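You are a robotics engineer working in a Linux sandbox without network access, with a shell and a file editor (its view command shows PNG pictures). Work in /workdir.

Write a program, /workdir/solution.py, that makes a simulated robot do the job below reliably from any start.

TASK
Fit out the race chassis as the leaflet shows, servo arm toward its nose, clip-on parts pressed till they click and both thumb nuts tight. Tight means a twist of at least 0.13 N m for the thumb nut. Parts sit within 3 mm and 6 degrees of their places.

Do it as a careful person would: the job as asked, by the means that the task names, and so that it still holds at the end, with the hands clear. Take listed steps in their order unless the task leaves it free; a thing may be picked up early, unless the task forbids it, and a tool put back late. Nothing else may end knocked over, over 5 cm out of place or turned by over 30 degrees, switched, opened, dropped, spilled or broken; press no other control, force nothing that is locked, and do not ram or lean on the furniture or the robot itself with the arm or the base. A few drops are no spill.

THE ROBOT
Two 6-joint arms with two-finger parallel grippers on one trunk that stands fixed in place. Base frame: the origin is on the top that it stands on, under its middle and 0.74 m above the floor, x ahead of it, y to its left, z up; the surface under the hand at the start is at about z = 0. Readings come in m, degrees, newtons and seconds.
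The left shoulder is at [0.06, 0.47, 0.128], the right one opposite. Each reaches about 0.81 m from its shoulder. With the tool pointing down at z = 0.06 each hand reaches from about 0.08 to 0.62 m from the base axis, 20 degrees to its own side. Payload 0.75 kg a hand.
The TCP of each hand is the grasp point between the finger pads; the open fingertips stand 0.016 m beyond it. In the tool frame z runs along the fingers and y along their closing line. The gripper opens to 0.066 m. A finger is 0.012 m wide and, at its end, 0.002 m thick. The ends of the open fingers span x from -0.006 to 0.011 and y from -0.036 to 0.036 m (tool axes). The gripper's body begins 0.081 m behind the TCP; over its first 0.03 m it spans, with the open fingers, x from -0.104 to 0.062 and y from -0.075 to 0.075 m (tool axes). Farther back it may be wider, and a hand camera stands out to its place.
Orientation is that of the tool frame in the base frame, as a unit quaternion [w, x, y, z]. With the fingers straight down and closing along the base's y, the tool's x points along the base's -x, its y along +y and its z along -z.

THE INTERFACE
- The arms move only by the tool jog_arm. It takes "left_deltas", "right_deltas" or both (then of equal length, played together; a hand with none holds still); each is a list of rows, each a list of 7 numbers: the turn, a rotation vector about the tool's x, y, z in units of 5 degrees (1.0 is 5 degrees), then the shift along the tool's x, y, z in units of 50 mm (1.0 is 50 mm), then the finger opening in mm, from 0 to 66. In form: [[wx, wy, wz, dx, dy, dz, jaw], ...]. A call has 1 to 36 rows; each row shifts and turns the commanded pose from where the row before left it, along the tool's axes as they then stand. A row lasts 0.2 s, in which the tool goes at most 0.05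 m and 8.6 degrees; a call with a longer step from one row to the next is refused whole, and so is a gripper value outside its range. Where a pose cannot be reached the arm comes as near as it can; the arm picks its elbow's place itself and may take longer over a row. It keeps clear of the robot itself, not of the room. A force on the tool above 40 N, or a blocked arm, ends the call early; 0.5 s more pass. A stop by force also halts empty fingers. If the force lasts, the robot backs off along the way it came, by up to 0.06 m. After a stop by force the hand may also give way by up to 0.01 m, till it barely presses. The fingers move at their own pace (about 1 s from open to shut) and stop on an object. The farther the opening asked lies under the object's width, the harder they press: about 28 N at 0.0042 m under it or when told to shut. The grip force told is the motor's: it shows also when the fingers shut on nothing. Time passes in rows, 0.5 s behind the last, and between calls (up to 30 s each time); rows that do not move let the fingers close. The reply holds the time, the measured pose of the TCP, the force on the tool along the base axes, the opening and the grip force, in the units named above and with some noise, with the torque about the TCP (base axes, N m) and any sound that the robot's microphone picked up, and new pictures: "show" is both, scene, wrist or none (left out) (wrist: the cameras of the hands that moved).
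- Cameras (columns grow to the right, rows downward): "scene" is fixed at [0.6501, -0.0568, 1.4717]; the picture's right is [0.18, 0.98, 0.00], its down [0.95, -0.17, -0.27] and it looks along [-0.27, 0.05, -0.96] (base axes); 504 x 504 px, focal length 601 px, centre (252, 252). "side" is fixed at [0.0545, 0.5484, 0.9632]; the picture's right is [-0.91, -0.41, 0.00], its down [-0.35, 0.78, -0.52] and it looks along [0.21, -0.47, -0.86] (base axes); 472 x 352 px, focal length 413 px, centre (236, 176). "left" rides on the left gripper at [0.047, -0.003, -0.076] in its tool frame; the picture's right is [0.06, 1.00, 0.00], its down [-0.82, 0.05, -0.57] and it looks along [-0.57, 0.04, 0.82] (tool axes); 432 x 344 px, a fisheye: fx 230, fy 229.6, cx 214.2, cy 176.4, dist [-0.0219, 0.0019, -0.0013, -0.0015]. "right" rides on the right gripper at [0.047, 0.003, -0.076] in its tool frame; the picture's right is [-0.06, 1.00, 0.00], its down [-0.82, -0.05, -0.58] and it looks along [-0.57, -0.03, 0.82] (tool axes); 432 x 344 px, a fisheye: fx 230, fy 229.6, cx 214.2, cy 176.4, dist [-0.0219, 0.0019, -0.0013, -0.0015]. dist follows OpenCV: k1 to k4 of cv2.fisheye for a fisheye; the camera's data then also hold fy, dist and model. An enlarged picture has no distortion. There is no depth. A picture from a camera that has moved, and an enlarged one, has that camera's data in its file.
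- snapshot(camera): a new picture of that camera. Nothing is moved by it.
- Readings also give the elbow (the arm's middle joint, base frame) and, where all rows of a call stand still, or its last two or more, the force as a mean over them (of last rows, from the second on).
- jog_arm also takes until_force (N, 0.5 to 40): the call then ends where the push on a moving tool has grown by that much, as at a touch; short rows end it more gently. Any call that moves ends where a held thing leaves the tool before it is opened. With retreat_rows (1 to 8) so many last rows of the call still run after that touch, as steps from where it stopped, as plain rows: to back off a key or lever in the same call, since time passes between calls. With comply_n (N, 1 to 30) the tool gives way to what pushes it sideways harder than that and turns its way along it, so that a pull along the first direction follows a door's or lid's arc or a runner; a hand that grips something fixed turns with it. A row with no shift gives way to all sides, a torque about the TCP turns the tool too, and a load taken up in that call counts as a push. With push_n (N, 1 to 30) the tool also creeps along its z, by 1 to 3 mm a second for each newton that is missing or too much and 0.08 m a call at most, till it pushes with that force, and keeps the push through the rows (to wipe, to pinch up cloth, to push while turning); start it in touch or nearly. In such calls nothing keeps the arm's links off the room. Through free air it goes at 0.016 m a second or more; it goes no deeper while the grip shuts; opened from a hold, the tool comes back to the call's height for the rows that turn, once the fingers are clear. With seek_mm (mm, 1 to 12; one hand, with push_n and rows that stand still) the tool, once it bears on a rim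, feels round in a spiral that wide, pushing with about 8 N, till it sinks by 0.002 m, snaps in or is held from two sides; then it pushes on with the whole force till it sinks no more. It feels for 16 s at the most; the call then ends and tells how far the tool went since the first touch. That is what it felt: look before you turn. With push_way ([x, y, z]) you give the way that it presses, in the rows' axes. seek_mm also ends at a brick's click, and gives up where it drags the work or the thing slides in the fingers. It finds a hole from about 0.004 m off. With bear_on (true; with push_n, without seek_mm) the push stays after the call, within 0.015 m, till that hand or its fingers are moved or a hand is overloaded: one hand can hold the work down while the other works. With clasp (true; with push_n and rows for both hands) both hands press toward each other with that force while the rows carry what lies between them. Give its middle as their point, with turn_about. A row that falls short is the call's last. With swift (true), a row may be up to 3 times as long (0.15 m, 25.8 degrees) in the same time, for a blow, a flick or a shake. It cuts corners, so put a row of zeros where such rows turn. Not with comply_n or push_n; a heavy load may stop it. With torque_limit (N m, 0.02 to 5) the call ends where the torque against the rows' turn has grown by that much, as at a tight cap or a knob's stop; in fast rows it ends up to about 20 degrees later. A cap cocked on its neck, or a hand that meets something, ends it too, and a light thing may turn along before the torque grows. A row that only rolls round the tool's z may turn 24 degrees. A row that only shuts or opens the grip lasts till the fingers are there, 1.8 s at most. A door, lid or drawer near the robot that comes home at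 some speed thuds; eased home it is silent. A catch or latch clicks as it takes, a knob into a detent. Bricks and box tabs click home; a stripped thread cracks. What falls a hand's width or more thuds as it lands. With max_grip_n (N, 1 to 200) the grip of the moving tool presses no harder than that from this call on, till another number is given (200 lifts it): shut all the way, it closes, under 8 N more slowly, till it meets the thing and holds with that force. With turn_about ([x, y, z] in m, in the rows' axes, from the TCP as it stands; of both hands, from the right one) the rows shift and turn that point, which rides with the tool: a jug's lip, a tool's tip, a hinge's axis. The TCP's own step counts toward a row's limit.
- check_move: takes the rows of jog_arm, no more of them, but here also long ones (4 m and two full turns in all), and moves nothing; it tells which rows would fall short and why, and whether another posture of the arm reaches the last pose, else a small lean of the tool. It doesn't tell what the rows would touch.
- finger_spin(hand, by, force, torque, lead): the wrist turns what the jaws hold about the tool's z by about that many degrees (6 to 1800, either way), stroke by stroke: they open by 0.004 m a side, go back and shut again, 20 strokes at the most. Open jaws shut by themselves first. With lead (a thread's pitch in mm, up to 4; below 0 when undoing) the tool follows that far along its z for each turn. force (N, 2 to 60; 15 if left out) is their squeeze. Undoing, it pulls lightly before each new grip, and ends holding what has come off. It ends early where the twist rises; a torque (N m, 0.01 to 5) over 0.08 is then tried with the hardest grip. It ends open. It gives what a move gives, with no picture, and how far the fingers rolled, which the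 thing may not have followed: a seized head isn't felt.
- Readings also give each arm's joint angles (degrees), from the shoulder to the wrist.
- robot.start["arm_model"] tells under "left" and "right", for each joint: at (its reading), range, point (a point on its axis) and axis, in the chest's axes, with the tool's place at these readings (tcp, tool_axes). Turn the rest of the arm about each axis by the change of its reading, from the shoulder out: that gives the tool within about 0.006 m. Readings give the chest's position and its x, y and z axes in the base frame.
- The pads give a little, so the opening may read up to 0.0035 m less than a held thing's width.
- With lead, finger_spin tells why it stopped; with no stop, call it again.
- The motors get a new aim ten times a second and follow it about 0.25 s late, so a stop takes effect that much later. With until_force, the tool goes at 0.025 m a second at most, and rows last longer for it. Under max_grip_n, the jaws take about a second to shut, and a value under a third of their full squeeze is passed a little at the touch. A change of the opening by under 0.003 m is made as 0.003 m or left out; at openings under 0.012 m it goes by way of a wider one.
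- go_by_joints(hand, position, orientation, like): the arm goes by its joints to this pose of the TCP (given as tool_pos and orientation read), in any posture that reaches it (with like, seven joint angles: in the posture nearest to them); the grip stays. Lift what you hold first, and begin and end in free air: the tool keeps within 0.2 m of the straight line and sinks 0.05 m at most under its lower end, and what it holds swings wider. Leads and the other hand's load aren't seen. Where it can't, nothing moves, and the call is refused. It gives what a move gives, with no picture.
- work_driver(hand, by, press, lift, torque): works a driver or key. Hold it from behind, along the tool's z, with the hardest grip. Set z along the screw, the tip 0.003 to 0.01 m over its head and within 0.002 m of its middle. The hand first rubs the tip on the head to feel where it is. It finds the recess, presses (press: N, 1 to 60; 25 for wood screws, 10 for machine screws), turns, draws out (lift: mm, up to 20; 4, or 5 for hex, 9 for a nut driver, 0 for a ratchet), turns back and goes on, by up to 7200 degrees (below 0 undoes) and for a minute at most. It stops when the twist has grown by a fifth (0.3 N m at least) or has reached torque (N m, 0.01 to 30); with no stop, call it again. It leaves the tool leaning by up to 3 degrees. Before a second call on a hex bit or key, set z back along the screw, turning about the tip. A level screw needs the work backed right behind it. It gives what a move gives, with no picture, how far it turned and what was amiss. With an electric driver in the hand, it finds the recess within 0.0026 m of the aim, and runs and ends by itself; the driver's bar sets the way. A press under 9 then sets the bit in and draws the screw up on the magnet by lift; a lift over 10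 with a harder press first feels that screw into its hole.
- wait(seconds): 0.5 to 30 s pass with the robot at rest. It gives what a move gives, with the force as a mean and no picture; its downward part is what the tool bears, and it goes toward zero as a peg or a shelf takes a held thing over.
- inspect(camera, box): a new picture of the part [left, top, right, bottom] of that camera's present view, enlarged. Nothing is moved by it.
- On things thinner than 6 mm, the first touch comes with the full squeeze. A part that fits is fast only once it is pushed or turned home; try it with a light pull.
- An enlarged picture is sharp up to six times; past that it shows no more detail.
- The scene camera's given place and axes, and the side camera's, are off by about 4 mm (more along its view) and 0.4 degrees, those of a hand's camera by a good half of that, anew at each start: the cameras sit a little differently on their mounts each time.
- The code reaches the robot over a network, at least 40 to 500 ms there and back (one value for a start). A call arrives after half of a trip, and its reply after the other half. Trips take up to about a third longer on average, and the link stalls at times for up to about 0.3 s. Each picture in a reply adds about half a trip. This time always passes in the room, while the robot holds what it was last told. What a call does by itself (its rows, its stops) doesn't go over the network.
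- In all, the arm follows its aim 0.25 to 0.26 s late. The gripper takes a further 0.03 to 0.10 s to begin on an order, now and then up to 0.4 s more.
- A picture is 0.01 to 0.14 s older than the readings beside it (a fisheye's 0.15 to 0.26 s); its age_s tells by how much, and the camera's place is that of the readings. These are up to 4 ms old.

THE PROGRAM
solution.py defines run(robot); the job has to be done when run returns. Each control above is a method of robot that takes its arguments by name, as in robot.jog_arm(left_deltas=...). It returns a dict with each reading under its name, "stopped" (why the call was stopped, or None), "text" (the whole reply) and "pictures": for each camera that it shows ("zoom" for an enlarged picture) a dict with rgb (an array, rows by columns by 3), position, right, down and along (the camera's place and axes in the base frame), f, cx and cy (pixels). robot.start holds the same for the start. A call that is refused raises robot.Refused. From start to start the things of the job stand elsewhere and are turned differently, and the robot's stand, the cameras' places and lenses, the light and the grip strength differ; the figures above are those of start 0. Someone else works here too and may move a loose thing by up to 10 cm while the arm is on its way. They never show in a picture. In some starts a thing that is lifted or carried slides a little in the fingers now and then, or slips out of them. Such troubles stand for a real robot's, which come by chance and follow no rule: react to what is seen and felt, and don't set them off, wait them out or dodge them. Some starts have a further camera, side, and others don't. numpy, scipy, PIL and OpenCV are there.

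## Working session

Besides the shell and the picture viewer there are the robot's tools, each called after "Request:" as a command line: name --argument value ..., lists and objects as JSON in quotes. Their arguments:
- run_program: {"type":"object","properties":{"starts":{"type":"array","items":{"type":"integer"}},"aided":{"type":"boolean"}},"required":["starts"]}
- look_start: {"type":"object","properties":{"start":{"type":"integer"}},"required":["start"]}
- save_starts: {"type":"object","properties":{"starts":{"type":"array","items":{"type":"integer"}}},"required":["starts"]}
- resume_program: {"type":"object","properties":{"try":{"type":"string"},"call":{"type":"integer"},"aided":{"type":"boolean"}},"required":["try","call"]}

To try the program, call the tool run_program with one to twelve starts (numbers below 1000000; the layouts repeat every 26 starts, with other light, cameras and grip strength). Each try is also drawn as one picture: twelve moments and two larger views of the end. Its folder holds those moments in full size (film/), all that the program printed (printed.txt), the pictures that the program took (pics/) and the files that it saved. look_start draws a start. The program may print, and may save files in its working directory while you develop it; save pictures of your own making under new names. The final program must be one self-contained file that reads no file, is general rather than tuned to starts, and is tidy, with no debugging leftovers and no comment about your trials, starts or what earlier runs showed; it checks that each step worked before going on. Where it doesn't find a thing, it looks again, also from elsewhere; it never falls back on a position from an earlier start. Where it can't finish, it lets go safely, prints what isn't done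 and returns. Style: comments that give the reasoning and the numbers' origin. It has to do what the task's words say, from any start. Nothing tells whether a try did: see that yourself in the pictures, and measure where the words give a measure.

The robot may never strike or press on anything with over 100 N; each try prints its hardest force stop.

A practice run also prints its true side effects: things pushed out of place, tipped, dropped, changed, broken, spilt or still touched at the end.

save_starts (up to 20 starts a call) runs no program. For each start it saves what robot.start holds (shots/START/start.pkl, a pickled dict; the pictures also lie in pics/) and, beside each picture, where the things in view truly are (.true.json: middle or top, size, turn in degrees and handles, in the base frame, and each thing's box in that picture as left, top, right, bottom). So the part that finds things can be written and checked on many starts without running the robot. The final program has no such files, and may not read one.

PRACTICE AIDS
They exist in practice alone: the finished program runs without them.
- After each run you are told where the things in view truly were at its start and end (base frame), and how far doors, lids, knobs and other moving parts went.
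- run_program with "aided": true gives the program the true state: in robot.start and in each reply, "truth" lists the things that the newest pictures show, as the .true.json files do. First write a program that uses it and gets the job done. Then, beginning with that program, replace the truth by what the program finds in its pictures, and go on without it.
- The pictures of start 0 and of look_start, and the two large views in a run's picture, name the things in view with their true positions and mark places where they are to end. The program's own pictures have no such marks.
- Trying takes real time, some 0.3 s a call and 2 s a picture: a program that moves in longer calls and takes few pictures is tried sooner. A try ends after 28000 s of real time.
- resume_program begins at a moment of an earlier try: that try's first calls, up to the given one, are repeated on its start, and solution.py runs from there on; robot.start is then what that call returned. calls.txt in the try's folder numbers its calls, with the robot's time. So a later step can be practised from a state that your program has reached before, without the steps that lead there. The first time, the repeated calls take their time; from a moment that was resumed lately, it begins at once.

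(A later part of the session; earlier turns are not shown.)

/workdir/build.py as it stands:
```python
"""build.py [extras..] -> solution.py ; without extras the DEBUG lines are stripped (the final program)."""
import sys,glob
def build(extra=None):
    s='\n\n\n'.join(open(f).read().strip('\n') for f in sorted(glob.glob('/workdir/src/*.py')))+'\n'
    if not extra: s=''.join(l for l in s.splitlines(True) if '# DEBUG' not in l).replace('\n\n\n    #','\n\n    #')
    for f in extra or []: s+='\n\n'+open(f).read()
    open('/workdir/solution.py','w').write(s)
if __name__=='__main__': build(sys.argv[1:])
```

View /workdir/pics/m.png

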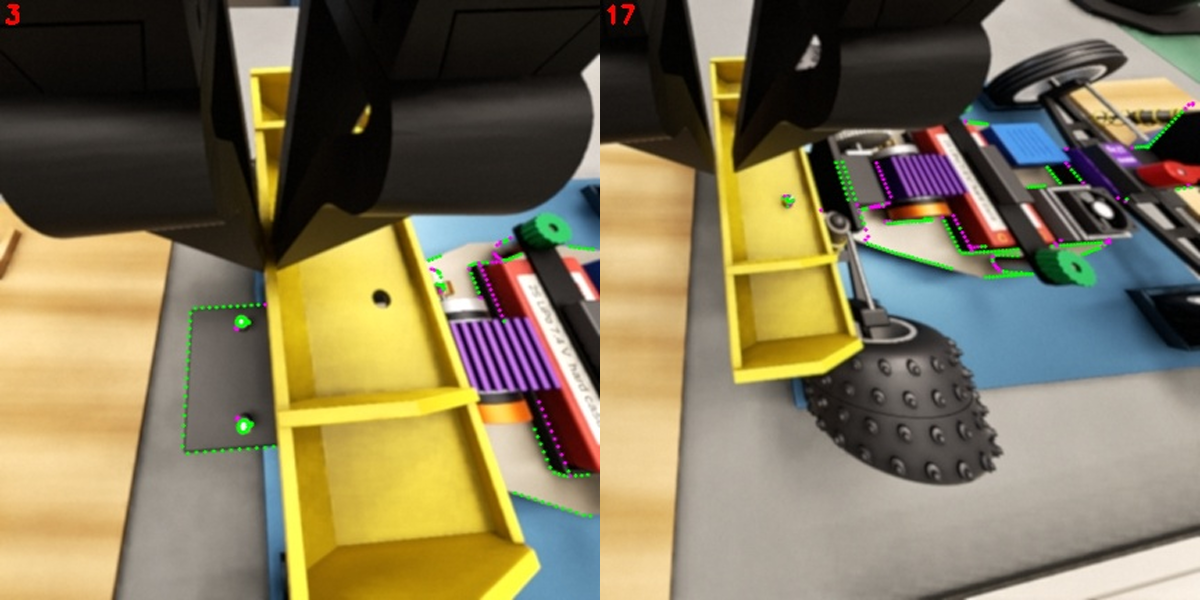

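```bash
cd /workdir; python build.py rec.py
```

```text
(no output)
```

Request:
run_program --starts '[85,93,94,95,96,97,101,103,128,112]'

```text
start 85: the program ran to its end; ended at 1861 s after 1009 calls; force stops 0; side effects: none; picture: runs/050_start85/film.png
truly, at the start (base frame, m): steering servo middle [0.251, 0.304, 0.028], turned 52.0 degrees; radio receiver middle [0.321, 0.214, 0.012], turned 175.0 degrees; speed controller middle [0.397, 0.232, 0.017], turned -100.0 degrees; brushless motor middle [0.235, -0.371, 0.024], turned -90.0 degrees; race battery middle [0.253, -0.288, 0.019], turned -90.0 degrees; battery brace middle [0.381, -0.428, 0.008], turned 86.0 degrees; buggy wing middle [0.411, -0.288, 0.02], turned -90.0 degrees; servo arm middle [0.321, 0.27, 0.013], turned 12.0 degrees; receiver cover middle [0.224, 0.382, 0.015], turned -102.0 degrees; cooling fan middle [0.376, 0.341, 0.012], turned -85.0 degrees; heat sink middle [0.468, -0.364, 0.022], turned 61.0 degrees; thumb nut middle [0.277, 0.377, 0.013], turned -22.0 degrees; thumb nut middle [0.359, 0.288, 0.013], turned 86.0 degrees; wing clamp middle [0.343, 0.379, 0.013], turned 83.0 degrees; race chassis middle [0.325, -0.015, 0.052], turned -90.0 degrees; set-up jig middle [0.325, -0.004, 0.007], turned -90.0 degrees
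truly, at the end (base frame, m): steering servo middle [0.325, 0.097, 0.05], turned -91.0 degrees; radio receiver middle [0.295, 0.053, 0.036], turned -90.0 degrees; speed controller middle [0.354, 0.052, 0.039], turned -90.0 degrees; brushless motor middle [0.317, -0.077, 0.046], turned -90.0 degrees; race battery middle [0.324, -0.015, 0.041], turned -90.0 degrees; battery brace middle [0.323, -0.016, 0.06], turned 90.0 degrees; buggy wing middle [0.323, -0.204, 0.101], turned -90.0 degrees; servo arm middle [0.335, 0.105, 0.074], turned -90.0 degrees; receiver cover middle [0.295, 0.053, 0.039], turned 89.0 degrees; cooling fan middle [0.354, 0.052, 0.053], turned -90.0 degrees; heat sink middle [0.324, -0.077, 0.055], turned -90.0 degrees; thumb nut middle [0.384, -0.016, 0.063], turned 20.0 degrees; thumb nut middle [0.264, -0.015, 0.063], turned 71.0 degrees; wing clamp middle [0.323, -0.191, 0.097], turned 90.0 degrees; sensor plug middle [0.234, 0.485, 0.006], turned 90.0 degrees; sensor plug middle [0.234, 0.527, 0.006], turned 90.0 degrees
receiver: the fingers don't get round it; trying again
cover: out of reach; trying again
The chassis is fitted out.
cpu 152 calls 1010

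start 93: the program ran to its end; ended at 2461 s after 988 calls; force stops 0; side effects: none; picture: runs/050_start93/film.png
truly, at the start (base frame, m): steering servo middle [0.233, 0.32, 0.028], turned -82.0 degrees; radio receiver middle [0.324, 0.429, 0.012], turned -159.0 degrees; speed controller middle [0.383, 0.317, 0.017], turned -13.0 degrees; brushless motor middle [0.235, -0.321, 0.024], turned -90.0 degrees; race battery middle [0.207, -0.222, 0.019], turned -106.0 degrees; battery brace middle [0.301, -0.307, 0.014], turned -177.0 degrees; buggy wing middle [0.411, -0.238, 0.02], turned -90.0 degrees; servo arm middle [0.403, 0.38, 0.013], turned 161.0 degrees; receiver cover middle [0.3, 0.371, 0.017], turned -88.0 degrees; cooling fan middle [0.463, 0.308, 0.012], turned 13.0 degrees; heat sink middle [0.429, -0.373, 0.019], turned -61.0 degrees; thumb nut middle [0.231, 0.384, 0.013], turned -10.0 degrees; thumb nut middle [0.435, 0.257, 0.009], turned -179.0 degrees; wing clamp middle [0.461, 0.387, 0.013], turned -60.0 degrees; race chassis middle [0.325, 0.035, 0.052], turned -90.0 degrees; set-up jig middle [0.325, 0.046, 0.007], turned -90.0 degrees
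truly, at the end (base frame, m): steering servo middle [0.325, 0.149, 0.05], turned -90.0 degrees; radio receiver middle [0.296, 0.105, 0.036], turned -90.0 degrees; speed controller middle [0.354, 0.104, 0.039], turned -90.0 degrees; brushless motor middle [0.318, -0.026, 0.046], turned -90.0 degrees; race battery middle [0.325, 0.036, 0.041], turned -90.0 degrees; battery brace middle [0.324, 0.035, 0.061], turned 90.0 degrees; buggy wing middle [0.411, -0.238, 0.02], turned -90.0 degrees; servo arm middle [0.335, 0.157, 0.074], turned -89.0 degrees; receiver cover middle [0.296, 0.104, 0.039], turned 90.0 degrees; cooling fan middle [0.354, 0.104, 0.053], turned 0.0 degrees; heat sink middle [0.325, -0.026, 0.055], turned 90.0 degrees; thumb nut middle [0.231, 0.384, 0.013], turned -10.0 degrees; thumb nut middle [0.502, 0.243, 0.007], turned -54.0 degrees; wing clamp middle [0.461, 0.387, 0.013], turned -60.0 degrees; sensor plug middle [0.234, 0.535, 0.006], turned 90.0 degrees; sensor plug middle [0.234, 0.577, 0.006], turned 90.0 degrees
nut: it isn't where it was; trying again
nut: there is no way to take it; trying again
nut: there is no way to take it; trying again
nut: there is no way to take it; trying again
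nut: there is no way to take it; trying again
nut: there is no way to take it; trying again
nut: there is no way to take it; trying again
nut: there is no way to take it; trying again
nut: there is no way to take it; trying again
nut: there is no way to take it; trying again
nut: there is no way to take it; trying again
nut: there is no way to take it; trying again
nut: there is no way to take it; trying again
nut: there is no way to take it; trying again
nut: there is no way to take it; trying again
nut: there is no way to take it; trying again
nut: there is no way to take it; trying again
nut: there is no way to take it; trying again
nut: there is no way to take it; trying again
nut: there is no way to take it; trying again
Traceback (most recent call last):
  File "solution.py", line 2434, in do
    self.fit_part(left[0])
    ~~~~~~~~~~~~~^^^^^^^^^
  File "solution.py", line 2418, in fit_part
    raise GivenUp(f"the {part.name} won't go on")
<run_path>.GivenUp: the nut won't go on
Not done: the nut won't go on; not fitted: nut, nut, wing, clamp
cpu 688 calls 989

start 94: the program ran to its end; ended at 2091 s after 1049 calls; force stops 0; side effects: none; picture: runs/050_start94/film.png
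truly, at the start (base frame, m): steering servo middle [0.216, 0.231, 0.028], turned 61.0 degrees; radio receiver middle [0.219, 0.31, 0.014], turned 61.0 degrees; speed controller middle [0.359, 0.225, 0.017], turned 92.0 degrees; brushless motor middle [0.284, -0.404, 0.024], turned -42.0 degrees; race battery middle [0.241, -0.284, 0.019], turned -92.0 degrees; battery brace middle [0.429, -0.364, 0.014], turned -92.0 degrees; buggy wing middle [0.396, -0.271, 0.02], turned -89.0 degrees; servo arm middle [0.421, 0.229, 0.013], turned 37.0 degrees; receiver cover middle [0.272, 0.336, 0.017], turned -87.0 degrees; cooling fan middle [0.215, 0.36, 0.012], turned -83.0 degrees; heat sink middle [0.392, -0.421, 0.019], turned -146.0 degrees; thumb nut middle [0.33, 0.375, 0.013], turned -36.0 degrees; thumb nut middle [0.477, 0.212, 0.009], turned -178.0 degrees; wing clamp middle [0.445, 0.296, 0.013], turned 67.0 degrees; race chassis middle [0.325, -0.015, 0.052], turned -90.0 degrees; set-up jig middle [0.325, -0.004, 0.007], turned -90.0 degrees
truly, at the end (base frame, m): steering servo middle [0.325, 0.098, 0.05], turned -90.0 degrees; radio receiver middle [0.296, 0.055, 0.036], turned -90.0 degrees; speed controller middle [0.354, 0.054, 0.039], turned 90.0 degrees; brushless motor middle [0.317, -0.076, 0.046], turned -90.0 degrees; race battery middle [0.324, -0.014, 0.041], turned -90.0 degrees; battery brace middle [0.325, -0.014, 0.06], turned 90.0 degrees; buggy wing middle [0.323, -0.202, 0.101], turned -90.0 degrees; servo arm middle [0.335, 0.106, 0.074], turned -90.0 degrees; receiver cover middle [0.296, 0.054, 0.039], turned -91.0 degrees; cooling fan middle [0.354, 0.054, 0.053], turned 180.0 degrees; heat sink middle [0.324, -0.076, 0.055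], turned -91.0 degrees; thumb nut middle [0.265, -0.014, 0.063], turned -65.0 degrees; thumb nut middle [0.385, -0.014, 0.063], turned 110.0 degrees; wing clamp middle [0.324, -0.19, 0.097], turned 90.0 degrees; sensor plug middle [0.235, 0.485, 0.006], turned 90.0 degrees; sensor plug middle [0.235, 0.527, 0.006], turned 90.0 degrees
servo: stopped in row 6 (left hand): the held thing left the tool; the commanded pose is now the measured one; trying again
nut: the arm fell behind; trying again
The chassis is fitted out.
cpu 500 calls 1050

start 95: the program ran to its end; ended at 2021 s after 950 calls; force stops 0; side effects: none; picture: runs/050_start95/film.png
truly, at the start (base frame, m): steering servo middle [0.223, 0.3, 0.028], turned -89.0 degrees; radio receiver middle [0.21, 0.345, 0.014], turned -86.0 degrees; speed controller middle [0.364, 0.321, 0.017], turned -46.0 degrees; brushless motor middle [0.299, -0.34, 0.024], turned -8.0 degrees; race battery middle [0.196, -0.256, 0.019], turned -79.0 degrees; battery brace middle [0.515, -0.359, 0.008], turned 151.0 degrees; buggy wing middle [0.381, -0.262, 0.02], turned -91.0 degrees; servo arm middle [0.446, 0.265, 0.007], turned -92.0 degrees; receiver cover middle [0.267, 0.428, 0.016], turned 1.0 degrees; cooling fan middle [0.304, 0.33, 0.012], turned -124.0 degrees; heat sink middle [0.365, -0.35, 0.022], turned -83.0 degrees; thumb nut middle [0.332, 0.432, 0.01], turned -90.0 degrees; thumb nut middle [0.48, 0.328, 0.007], turned 6.0 degrees; wing clamp middle [0.455, 0.378, 0.013], turned -123.0 degrees; race chassis middle [0.325, 0.035, 0.052], turned -90.0 degrees; set-up jig middle [0.325, 0.046, 0.007], turned -90.0 degrees
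truly, at the end (base frame, m): steering servo middle [0.324, 0.15, 0.05], turned -90.0 degrees; radio receiver middle [0.295, 0.106, 0.036], turned -91.0 degrees; speed controller middle [0.353, 0.106, 0.039], turned -90.0 degrees; brushless motor middle [0.317, -0.024, 0.046], turned -90.0 degrees; race battery middle [0.323, 0.038, 0.041], turned -90.0 degrees; battery brace middle [0.323, 0.037, 0.06], turned 90.0 degrees; buggy wing middle [0.323, -0.151, 0.101], turned -90.0 degrees; servo arm middle [0.335, 0.158, 0.074], turned -90.0 degrees; receiver cover middle [0.295, 0.106, 0.039], turned -90.0 degrees; cooling fan middle [0.353, 0.106, 0.053], turned -90.0 degrees; heat sink middle [0.324, -0.024, 0.055], turned -90.0 degrees; thumb nut middle [0.384, 0.038, 0.063], turned 12.0 degrees; thumb nut middle [0.264, 0.038, 0.063], turned 159.0 degrees; wing clamp middle [0.324, -0.138, 0.097], turned -90.0 degrees; sensor plug middle [0.234, 0.535, 0.006], turned 90.0 degrees; sensor plug middle [0.234, 0.577, 0.006], turned 90.0 degrees
cover: it isn't where it was; trying again
The chassis is fitted out.
cpu 135 calls 951

start 96: the program ran to its end; ended at 1973 s after 977 calls; force stops 0; side effects: none; picture: runs/050_start96/film.png
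truly, at the start (base frame, m): steering servo middle [0.209, 0.362, 0.028], turned 81.0 degrees; radio receiver middle [0.209, 0.317, 0.014], turned -86.0 degrees; speed controller middle [0.336, 0.262, 0.017], turned -178.0 degrees; brushless motor middle [0.188, -0.375, 0.024], turned -90.0 degrees; race battery middle [0.202, -0.31, 0.019], turned -101.0 degrees; battery brace middle [0.449, -0.36, 0.014], turned 83.0 degrees; buggy wing middle [0.365, -0.292, 0.02], turned -90.0 degrees; servo arm middle [0.285, 0.266, 0.013], turned -151.0 degrees; receiver cover middle [0.288, 0.378, 0.016], turned 101.0 degrees; cooling fan middle [0.359, 0.371, 0.012], turned -161.0 degrees; heat sink middle [0.261, -0.422, 0.019], turned -123.0 degrees; thumb nut middle [0.461, 0.235, 0.013], turned 97.0 degrees; thumb nut middle [0.436, 0.32, 0.013], turned -119.0 degrees; wing clamp middle [0.22, 0.265, 0.013], turned 52.0 degrees; race chassis middle [0.325, -0.015, 0.052], turned -90.0 degrees; set-up jig middle [0.325, -0.004, 0.007], turned -90.0 degrees
truly, at the end (base frame, m): steering servo middle [0.325, 0.098, 0.05], turned -90.0 degrees; radio receiver middle [0.296, 0.054, 0.036], turned -90.0 degrees; speed controller middle [0.354, 0.054, 0.039], turned 90.0 degrees; brushless motor middle [0.318, -0.076, 0.046], turned -90.0 degrees; race battery middle [0.325, -0.013, 0.041], turned -90.0 degrees; battery brace middle [0.325, -0.014, 0.06], turned -90.0 degrees; buggy wing middle [0.325, -0.202, 0.101], turned -90.0 degrees; servo arm middle [0.335, 0.106, 0.074], turned -90.0 degrees; receiver cover middle [0.296, 0.054, 0.039], turned 90.0 degrees; cooling fan middle [0.354, 0.054, 0.053], turned 180.0 degrees; heat sink middle [0.325, -0.076,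 0.055], turned 90.0 degrees; thumb nut middle [0.265, -0.014, 0.063], turned -128.0 degrees; thumb nut middle [0.385, -0.014, 0.063], turned -112.0 degrees; wing clamp middle [0.325, -0.19, 0.097], turned 90.0 degrees; sensor plug middle [0.234, 0.485, 0.006], turned 90.0 degrees; sensor plug middle [0.234, 0.527, 0.006], turned 90.0 degrees
receiver: it isn't where it was; trying again
clamp: it isn't where it was; trying again
The chassis is fitted out.
cpu 132 calls 978

start 97: the program ran to its end; ended at 1903 s after 938 calls; force stops 0; side effects: none; picture: runs/050_start97/film.png
truly, at the start (base frame, m): steering servo middle [0.423, 0.245, 0.028], turned 163.0 degrees; radio receiver middle [0.299, 0.212, 0.013], turned -49.0 degrees; speed controller middle [0.21, 0.388, 0.015], turned -165.0 degrees; brushless motor middle [0.217, -0.365, 0.024], turned -90.0 degrees; race battery middle [0.236, -0.281, 0.019], turned -90.0 degrees; battery brace middle [0.509, -0.39, 0.013], turned 51.0 degrees; buggy wing middle [0.394, -0.281, 0.02], turned -90.0 degrees; servo arm middle [0.294, 0.28, 0.013], turned -136.0 degrees; receiver cover middle [0.298, 0.367, 0.017], turned -62.0 degrees; cooling fan middle [0.361, 0.33, 0.012], turned -90.0 degrees; heat sink middle [0.324, -0.403, 0.019], turned 68.0 degrees; thumb nut middle [0.469, 0.3, 0.013], turned 39.0 degrees; thumb nut middle [0.364, 0.384, 0.008], turned 74.0 degrees; wing clamp middle [0.476, 0.359, 0.012], turned -118.0 degrees; race chassis middle [0.325, -0.015, 0.052], turned -90.0 degrees; set-up jig middle [0.325, -0.004, 0.007], turned -90.0 degrees
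truly, at the end (base frame, m): steering servo middle [0.325, 0.099, 0.05], turned -90.0 degrees; radio receiver middle [0.296, 0.055, 0.036], turned -90.0 degrees; speed controller middle [0.354, 0.055, 0.039], turned 90.0 degrees; brushless motor middle [0.318, -0.075, 0.046], turned -90.0 degrees; race battery middle [0.324, -0.013, 0.041], turned -90.0 degrees; battery brace middle [0.326, -0.013, 0.06], turned 90.0 degrees; buggy wing middle [0.325, -0.201, 0.101], turned -90.0 degrees; servo arm middle [0.335, 0.107, 0.074], turned -88.0 degrees; receiver cover middle [0.296, 0.055, 0.039], turned -90.0 degrees; cooling fan middle [0.354, 0.055, 0.053], turned 0.0 degrees; heat sink middle [0.325, -0.075, 0.055], turned -90.0 degrees; thumb nut middle [0.265, -0.013, 0.063], turned 7.0 degrees; thumb nut middle [0.385, -0.013, 0.063], turned -92.0 degrees; wing clamp middle [0.325, -0.189, 0.097], turned 90.0 degrees; sensor plug middle [0.234, 0.485, 0.006], turned 90.0 degrees; sensor plug middle [0.234, 0.527, 0.006], turned 90.0 degrees
The chassis is fitted out.
cpu 134 calls 939

start 101: the program ran to its end; ended at 1863 s after 928 calls; force stops 0; side effects: none; picture: runs/050_start101/film.png
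truly, at the start (base frame, m): steering servo middle [0.274, 0.242, 0.028], turned 30.0 degrees; radio receiver middle [0.302, 0.331, 0.014], turned -106.0 degrees; speed controller middle [0.431, 0.209, 0.017], turned -117.0 degrees; brushless motor middle [0.271, -0.435, 0.024], turned -86.0 degrees; race battery middle [0.284, -0.351, 0.019], turned -86.0 degrees; battery brace middle [0.506, -0.455, 0.014], turned -29.0 degrees; buggy wing middle [0.442, -0.34, 0.02], turned -86.0 degrees; servo arm middle [0.336, 0.234, 0.013], turned -94.0 degrees; receiver cover middle [0.366, 0.315, 0.017], turned -106.0 degrees; cooling fan middle [0.473, 0.258, 0.012], turned -19.0 degrees; heat sink middle [0.417, -0.426, 0.022], turned 96.0 degrees; thumb nut middle [0.524, 0.178, 0.008], turned 88.0 degrees; thumb nut middle [0.408, 0.332, 0.013], turned 99.0 degrees; wing clamp middle [0.527, 0.255, 0.013], turned 176.0 degrees; race chassis middle [0.375, -0.065, 0.052], turned -90.0 degrees; radio parts board middle [0.402, 0.272, 0.003], turned -106.0 degrees
truly, at the end (base frame, m): steering servo middle [0.374, 0.048, 0.05], turned -90.0 degrees; radio receiver middle [0.345, 0.003, 0.036], turned -90.0 degrees; speed controller middle [0.403, 0.004, 0.039], turned 90.0 degrees; brushless motor middle [0.367, -0.127, 0.046], turned -90.0 degrees; race battery middle [0.374, -0.065, 0.041], turned -90.0 degrees; battery brace middle [0.374, -0.065, 0.06], turned 90.0 degrees; buggy wing middle [0.374, -0.253, 0.101], turned -90.0 degrees; servo arm middle [0.384, 0.056, 0.074], turned -90.0 degrees; receiver cover middle [0.345, 0.004, 0.039], turned -90.0 degrees; cooling fan middle [0.403, 0.004, 0.053], turned -180.0 degrees; heat sink middle [0.374,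 -0.127, 0.055], turned 90.0 degrees; thumb nut middle [0.314, -0.065, 0.063], turned 52.0 degrees; thumb nut middle [0.434, -0.064, 0.063], turned -47.0 degrees; wing clamp middle [0.374, -0.24, 0.097], turned -90.0 degrees; sensor plug middle [0.284, 0.435, 0.006], turned 90.0 degrees; sensor plug middle [0.284, 0.477, 0.006], turned 90.0 degrees
The chassis is fitted out.
cpu 160 calls 929

start 103: the program ran to its end; ended at 2212 s after 972 calls; force stops 0; side effects: none; picture: runs/050_start103/film.png
truly, at the start (base frame, m): steering servo middle [0.334, 0.384, 0.026], turned -174.0 degrees; radio receiver middle [0.213, 0.376, 0.014], turned -148.0 degrees; speed controller middle [0.216, 0.221, 0.017], turned -12.0 degrees; brushless motor middle [0.249, -0.38, 0.024], turned -91.0 degrees; race battery middle [0.232, -0.273, 0.019], turned 110.0 degrees; battery brace middle [0.523, -0.373, 0.014], turned 75.0 degrees; buggy wing middle [0.382, -0.279, 0.02], turned 97.0 degrees; servo arm middle [0.271, 0.275, 0.013], turned -99.0 degrees; receiver cover middle [0.402, 0.225, 0.017], turned -100.0 degrees; cooling fan middle [0.459, 0.305, 0.011], turned -175.0 degrees; heat sink middle [0.341, -0.382, 0.022], turned -91.0 degrees; thumb nut middle [0.451, 0.226, 0.013], turned -69.0 degrees; thumb nut middle [0.341, 0.207, 0.009], turned -116.0 degrees; wing clamp middle [0.401, 0.378, 0.012], turned 133.0 degrees; race chassis middle [0.325, -0.015, 0.052], turned -90.0 degrees; set-up jig middle [0.325, -0.004, 0.007], turned -90.0 degrees
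truly, at the end (base frame, m): steering servo middle [0.324, 0.098, 0.05], turned -90.0 degrees; radio receiver middle [0.295, 0.055, 0.036], turned -91.0 degrees; speed controller middle [0.353, 0.054, 0.039], turned -90.0 degrees; brushless motor middle [0.317, -0.076, 0.046], turned -90.0 degrees; race battery middle [0.324, -0.014, 0.041], turned -90.0 degrees; battery brace middle [0.325, -0.014, 0.06], turned 90.0 degrees; buggy wing middle [0.325, -0.202, 0.101], turned -89.0 degrees; servo arm middle [0.334, 0.106, 0.074], turned -88.0 degrees; receiver cover middle [0.295, 0.054, 0.039], turned -91.0 degrees; cooling fan middle [0.353, 0.054, 0.053], turned -90.0 degrees; heat sink middle [0.324, -0.076, 0.055], turned 89.0 degrees; thumb nut middle [0.384, -0.014, 0.063], turned -42.0 degrees; thumb nut middle [0.264, -0.014, 0.063], turned -52.0 degrees; wing clamp middle [0.324, -0.19, 0.097], turned -90.0 degrees; sensor plug middle [0.235, 0.485, 0.006], turned 90.0 degrees; sensor plug middle [0.235, 0.527, 0.006], turned 90.0 degrees
receiver: out of reach; trying again
heat sink: it isn't where it was; trying again
The chassis is fitted out.
cpu 144 calls 973

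start 128: the program ran to its end; ended at 2081 s after 1036 calls; force stops 0; side effects: none; picture: runs/050_start128/film.png
truly, at the start (base frame, m): steering servo middle [0.296, 0.261, 0.028], turned 89.0 degrees; radio receiver middle [0.306, 0.326, 0.014], turned -108.0 degrees; speed controller middle [0.425, 0.244, 0.017], turned -91.0 degrees; brushless motor middle [0.285, -0.371, 0.024], turned -90.0 degrees; race battery middle [0.256, -0.291, 0.019], turned 110.0 degrees; battery brace middle [0.413, -0.4, 0.014], turned -162.0 degrees; buggy wing middle [0.461, -0.288, 0.02], turned -90.0 degrees; servo arm middle [0.361, 0.246, 0.013], turned -91.0 degrees; receiver cover middle [0.364, 0.299, 0.017], turned 11.0 degrees; cooling fan middle [0.513, 0.237, 0.012], turned 19.0 degrees; heat sink middle [0.52, -0.41, 0.022], turned 4.0 degrees; thumb nut middle [0.464, 0.303, 0.013], turned -100.0 degrees; thumb nut middle [0.44, 0.378, 0.009], turned 179.0 degrees; wing clamp middle [0.498, 0.337, 0.013], turned -91.0 degrees; race chassis middle [0.375, -0.015, 0.052], turned -90.0 degrees; set-up jig middle [0.375, -0.004, 0.007], turned -90.0 degrees
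truly, at the end (base frame, m): steering servo middle [0.374, 0.096, 0.05], turned -90.0 degrees; radio receiver middle [0.345, 0.052, 0.036], turned -90.0 degrees; speed controller middle [0.403, 0.052, 0.039], turned 90.0 degrees; brushless motor middle [0.367, -0.078, 0.046], turned -90.0 degrees; race battery middle [0.373, -0.017, 0.041], turned -90.0 degrees; battery brace middle [0.373, -0.016, 0.06], turned -90.0 degrees; buggy wing middle [0.374, -0.205, 0.101], turned -90.0 degrees; servo arm middle [0.383, 0.104, 0.074], turned -89.0 degrees; receiver cover middle [0.345, 0.052, 0.039], turned -91.0 degrees; cooling fan middle [0.403, 0.052, 0.053], turned 0.0 degrees; heat sink middle [0.374, -0.078, 0.055], turned -90.0 degrees; thumb nut middle [0.434, -0.016, 0.063], turned 87.0 degrees; thumb nut middle [0.314, -0.016, 0.063], turned -45.0 degrees; wing clamp middle [0.374, -0.192, 0.097], turned 90.0 degrees; sensor plug middle [0.284, 0.485, 0.006], turned 90.0 degrees; sensor plug middle [0.284, 0.527, 0.006], turned 90.0 degrees
The chassis is fitted out.
cpu 227 calls 1037

start 112: the program ran to its end; ended at 2014 s after 957 calls; force stops 0; side effects: none; picture: runs/050_start112/film.png
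truly, at the start (base frame, m): steering servo middle [0.297, 0.199, 0.028], turned -167.0 degrees; radio receiver middle [0.285, 0.262, 0.014], turned 0.0 degrees; speed controller middle [0.267, 0.327, 0.017], turned 175.0 degrees; brushless motor middle [0.244, -0.627, 0.018], turned -97.0 degrees; race battery middle [0.487, -0.341, 0.019], turned -107.0 degrees; battery brace middle [0.353, -0.317, 0.014], turned 76.0 degrees; buggy wing middle [0.522, -0.466, 0.02], turned 92.0 degrees; servo arm middle [0.487, 0.195, 0.013], turned 66.0 degrees; receiver cover middle [0.423, 0.24, 0.017], turned -117.0 degrees; cooling fan middle [0.342, 0.298, 0.012], turned 161.0 degrees; heat sink middle [0.401, -0.469, 0.022], turned -138.0 degrees; thumb nut middle [0.525, 0.332, 0.009], turned -37.0 degrees; thumb nut middle [0.493, 0.299, 0.013], turned -2.0 degrees; wing clamp middle [0.341, 0.201, 0.013], turned -157.0 degrees; race chassis middle [0.375, -0.065, 0.052], turned -90.0 degrees; set-up jig middle [0.375, -0.054, 0.007], turned -90.0 degrees
truly, at the end (base frame, m): steering servo middle [0.375, 0.049, 0.05], turned -90.0 degrees; radio receiver middle [0.346, 0.005, 0.036], turned -90.0 degrees; speed controller middle [0.404, 0.005, 0.039], turned -90.0 degrees; brushless motor middle [0.369, -0.125, 0.046], turned 90.0 degrees; race battery middle [0.375, -0.064, 0.041], turned -90.0 degrees; battery brace middle [0.376, -0.063, 0.06], turned 90.0 degrees; buggy wing middle [0.377, -0.252, 0.101], turned -90.0 degrees; servo arm middle [0.385, 0.056, 0.074], turned -90.0 degrees; receiver cover middle [0.346, 0.005, 0.039], turned -90.0 degrees; cooling fan middle [0.404, 0.005, 0.053], turned 90.0 degrees; heat sink middle [0.376, -0.125, 0.055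], turned 90.0 degrees; thumb nut middle [0.315, -0.063, 0.063], turned -97.0 degrees; thumb nut middle [0.435, -0.063, 0.063], turned -161.0 degrees; wing clamp middle [0.376, -0.239, 0.097], turned -90.0 degrees; sensor plug middle [0.284, 0.435, 0.006], turned 90.0 degrees; sensor plug middle [0.284, 0.477, 0.006], turned 90.0 degrees
nut: the fingers rolled off it; trying again
The chassis is fitted out.
cpu 136 calls 958
```

```bash
cd /workdir; ls; wc -l src/*; ls runs | tail -15
```

```text
armfit.py
base0.py
build.py
ch0.pkl
ch1.pkl
ch2.pkl
data.py
dev.py
ed.py
fit_chassis.py
fit_parts.py
lg.sh
mkresume.py
notes.txt
p1.py
parts0.pkl
pics
plot.py
rec.py
replay.py
rl.py
runs
shots
showlog.py
solution.py
src
start0
states
sv.py
t1.py
t10.py
t11.py
t12.py
t13.py
t14.py
t15.py
t16.py
t17.py
t18.py
t19.py
t2.py
t20.py
t21.py
t22.py
t23.py
t24.py
t25.py
t26.py
t27.py
t3.py
t30.py
t31.py
t32.py
t33.py
t34.py
t35.py
t36.py
t37.py
t38.py
t39.py
t4.py
t40.py
t5.py
t6.py
t7.py
t8.py
t9.py
t_nut.py
t_plan.py
tools.py
wing.pkl
x1.py
x10.py
x2.py
x3.py
x4.py
x5.py
x6.py
x7.py
x8.py
x9.py
    74 src/a_geometry.py
   155 src/b_shapes.py
   185 src/c_models.py
   252 src/d_vision.py
   150 src/e_spotting.py
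   334 src/f_arm.py
    45 src/g_calibration.py
   156 src/h_parts.py
   167 src/i_planning.py
   370 src/j_bench.py
   544 src/k_job.py
  2432 total
045_start102
046_start102
047_start102
048_start102
049_start86
050_start101
050_start103
050_start112
050_start128
050_start85
050_start93
050_start94
050_start95
050_start96
050_start97
```

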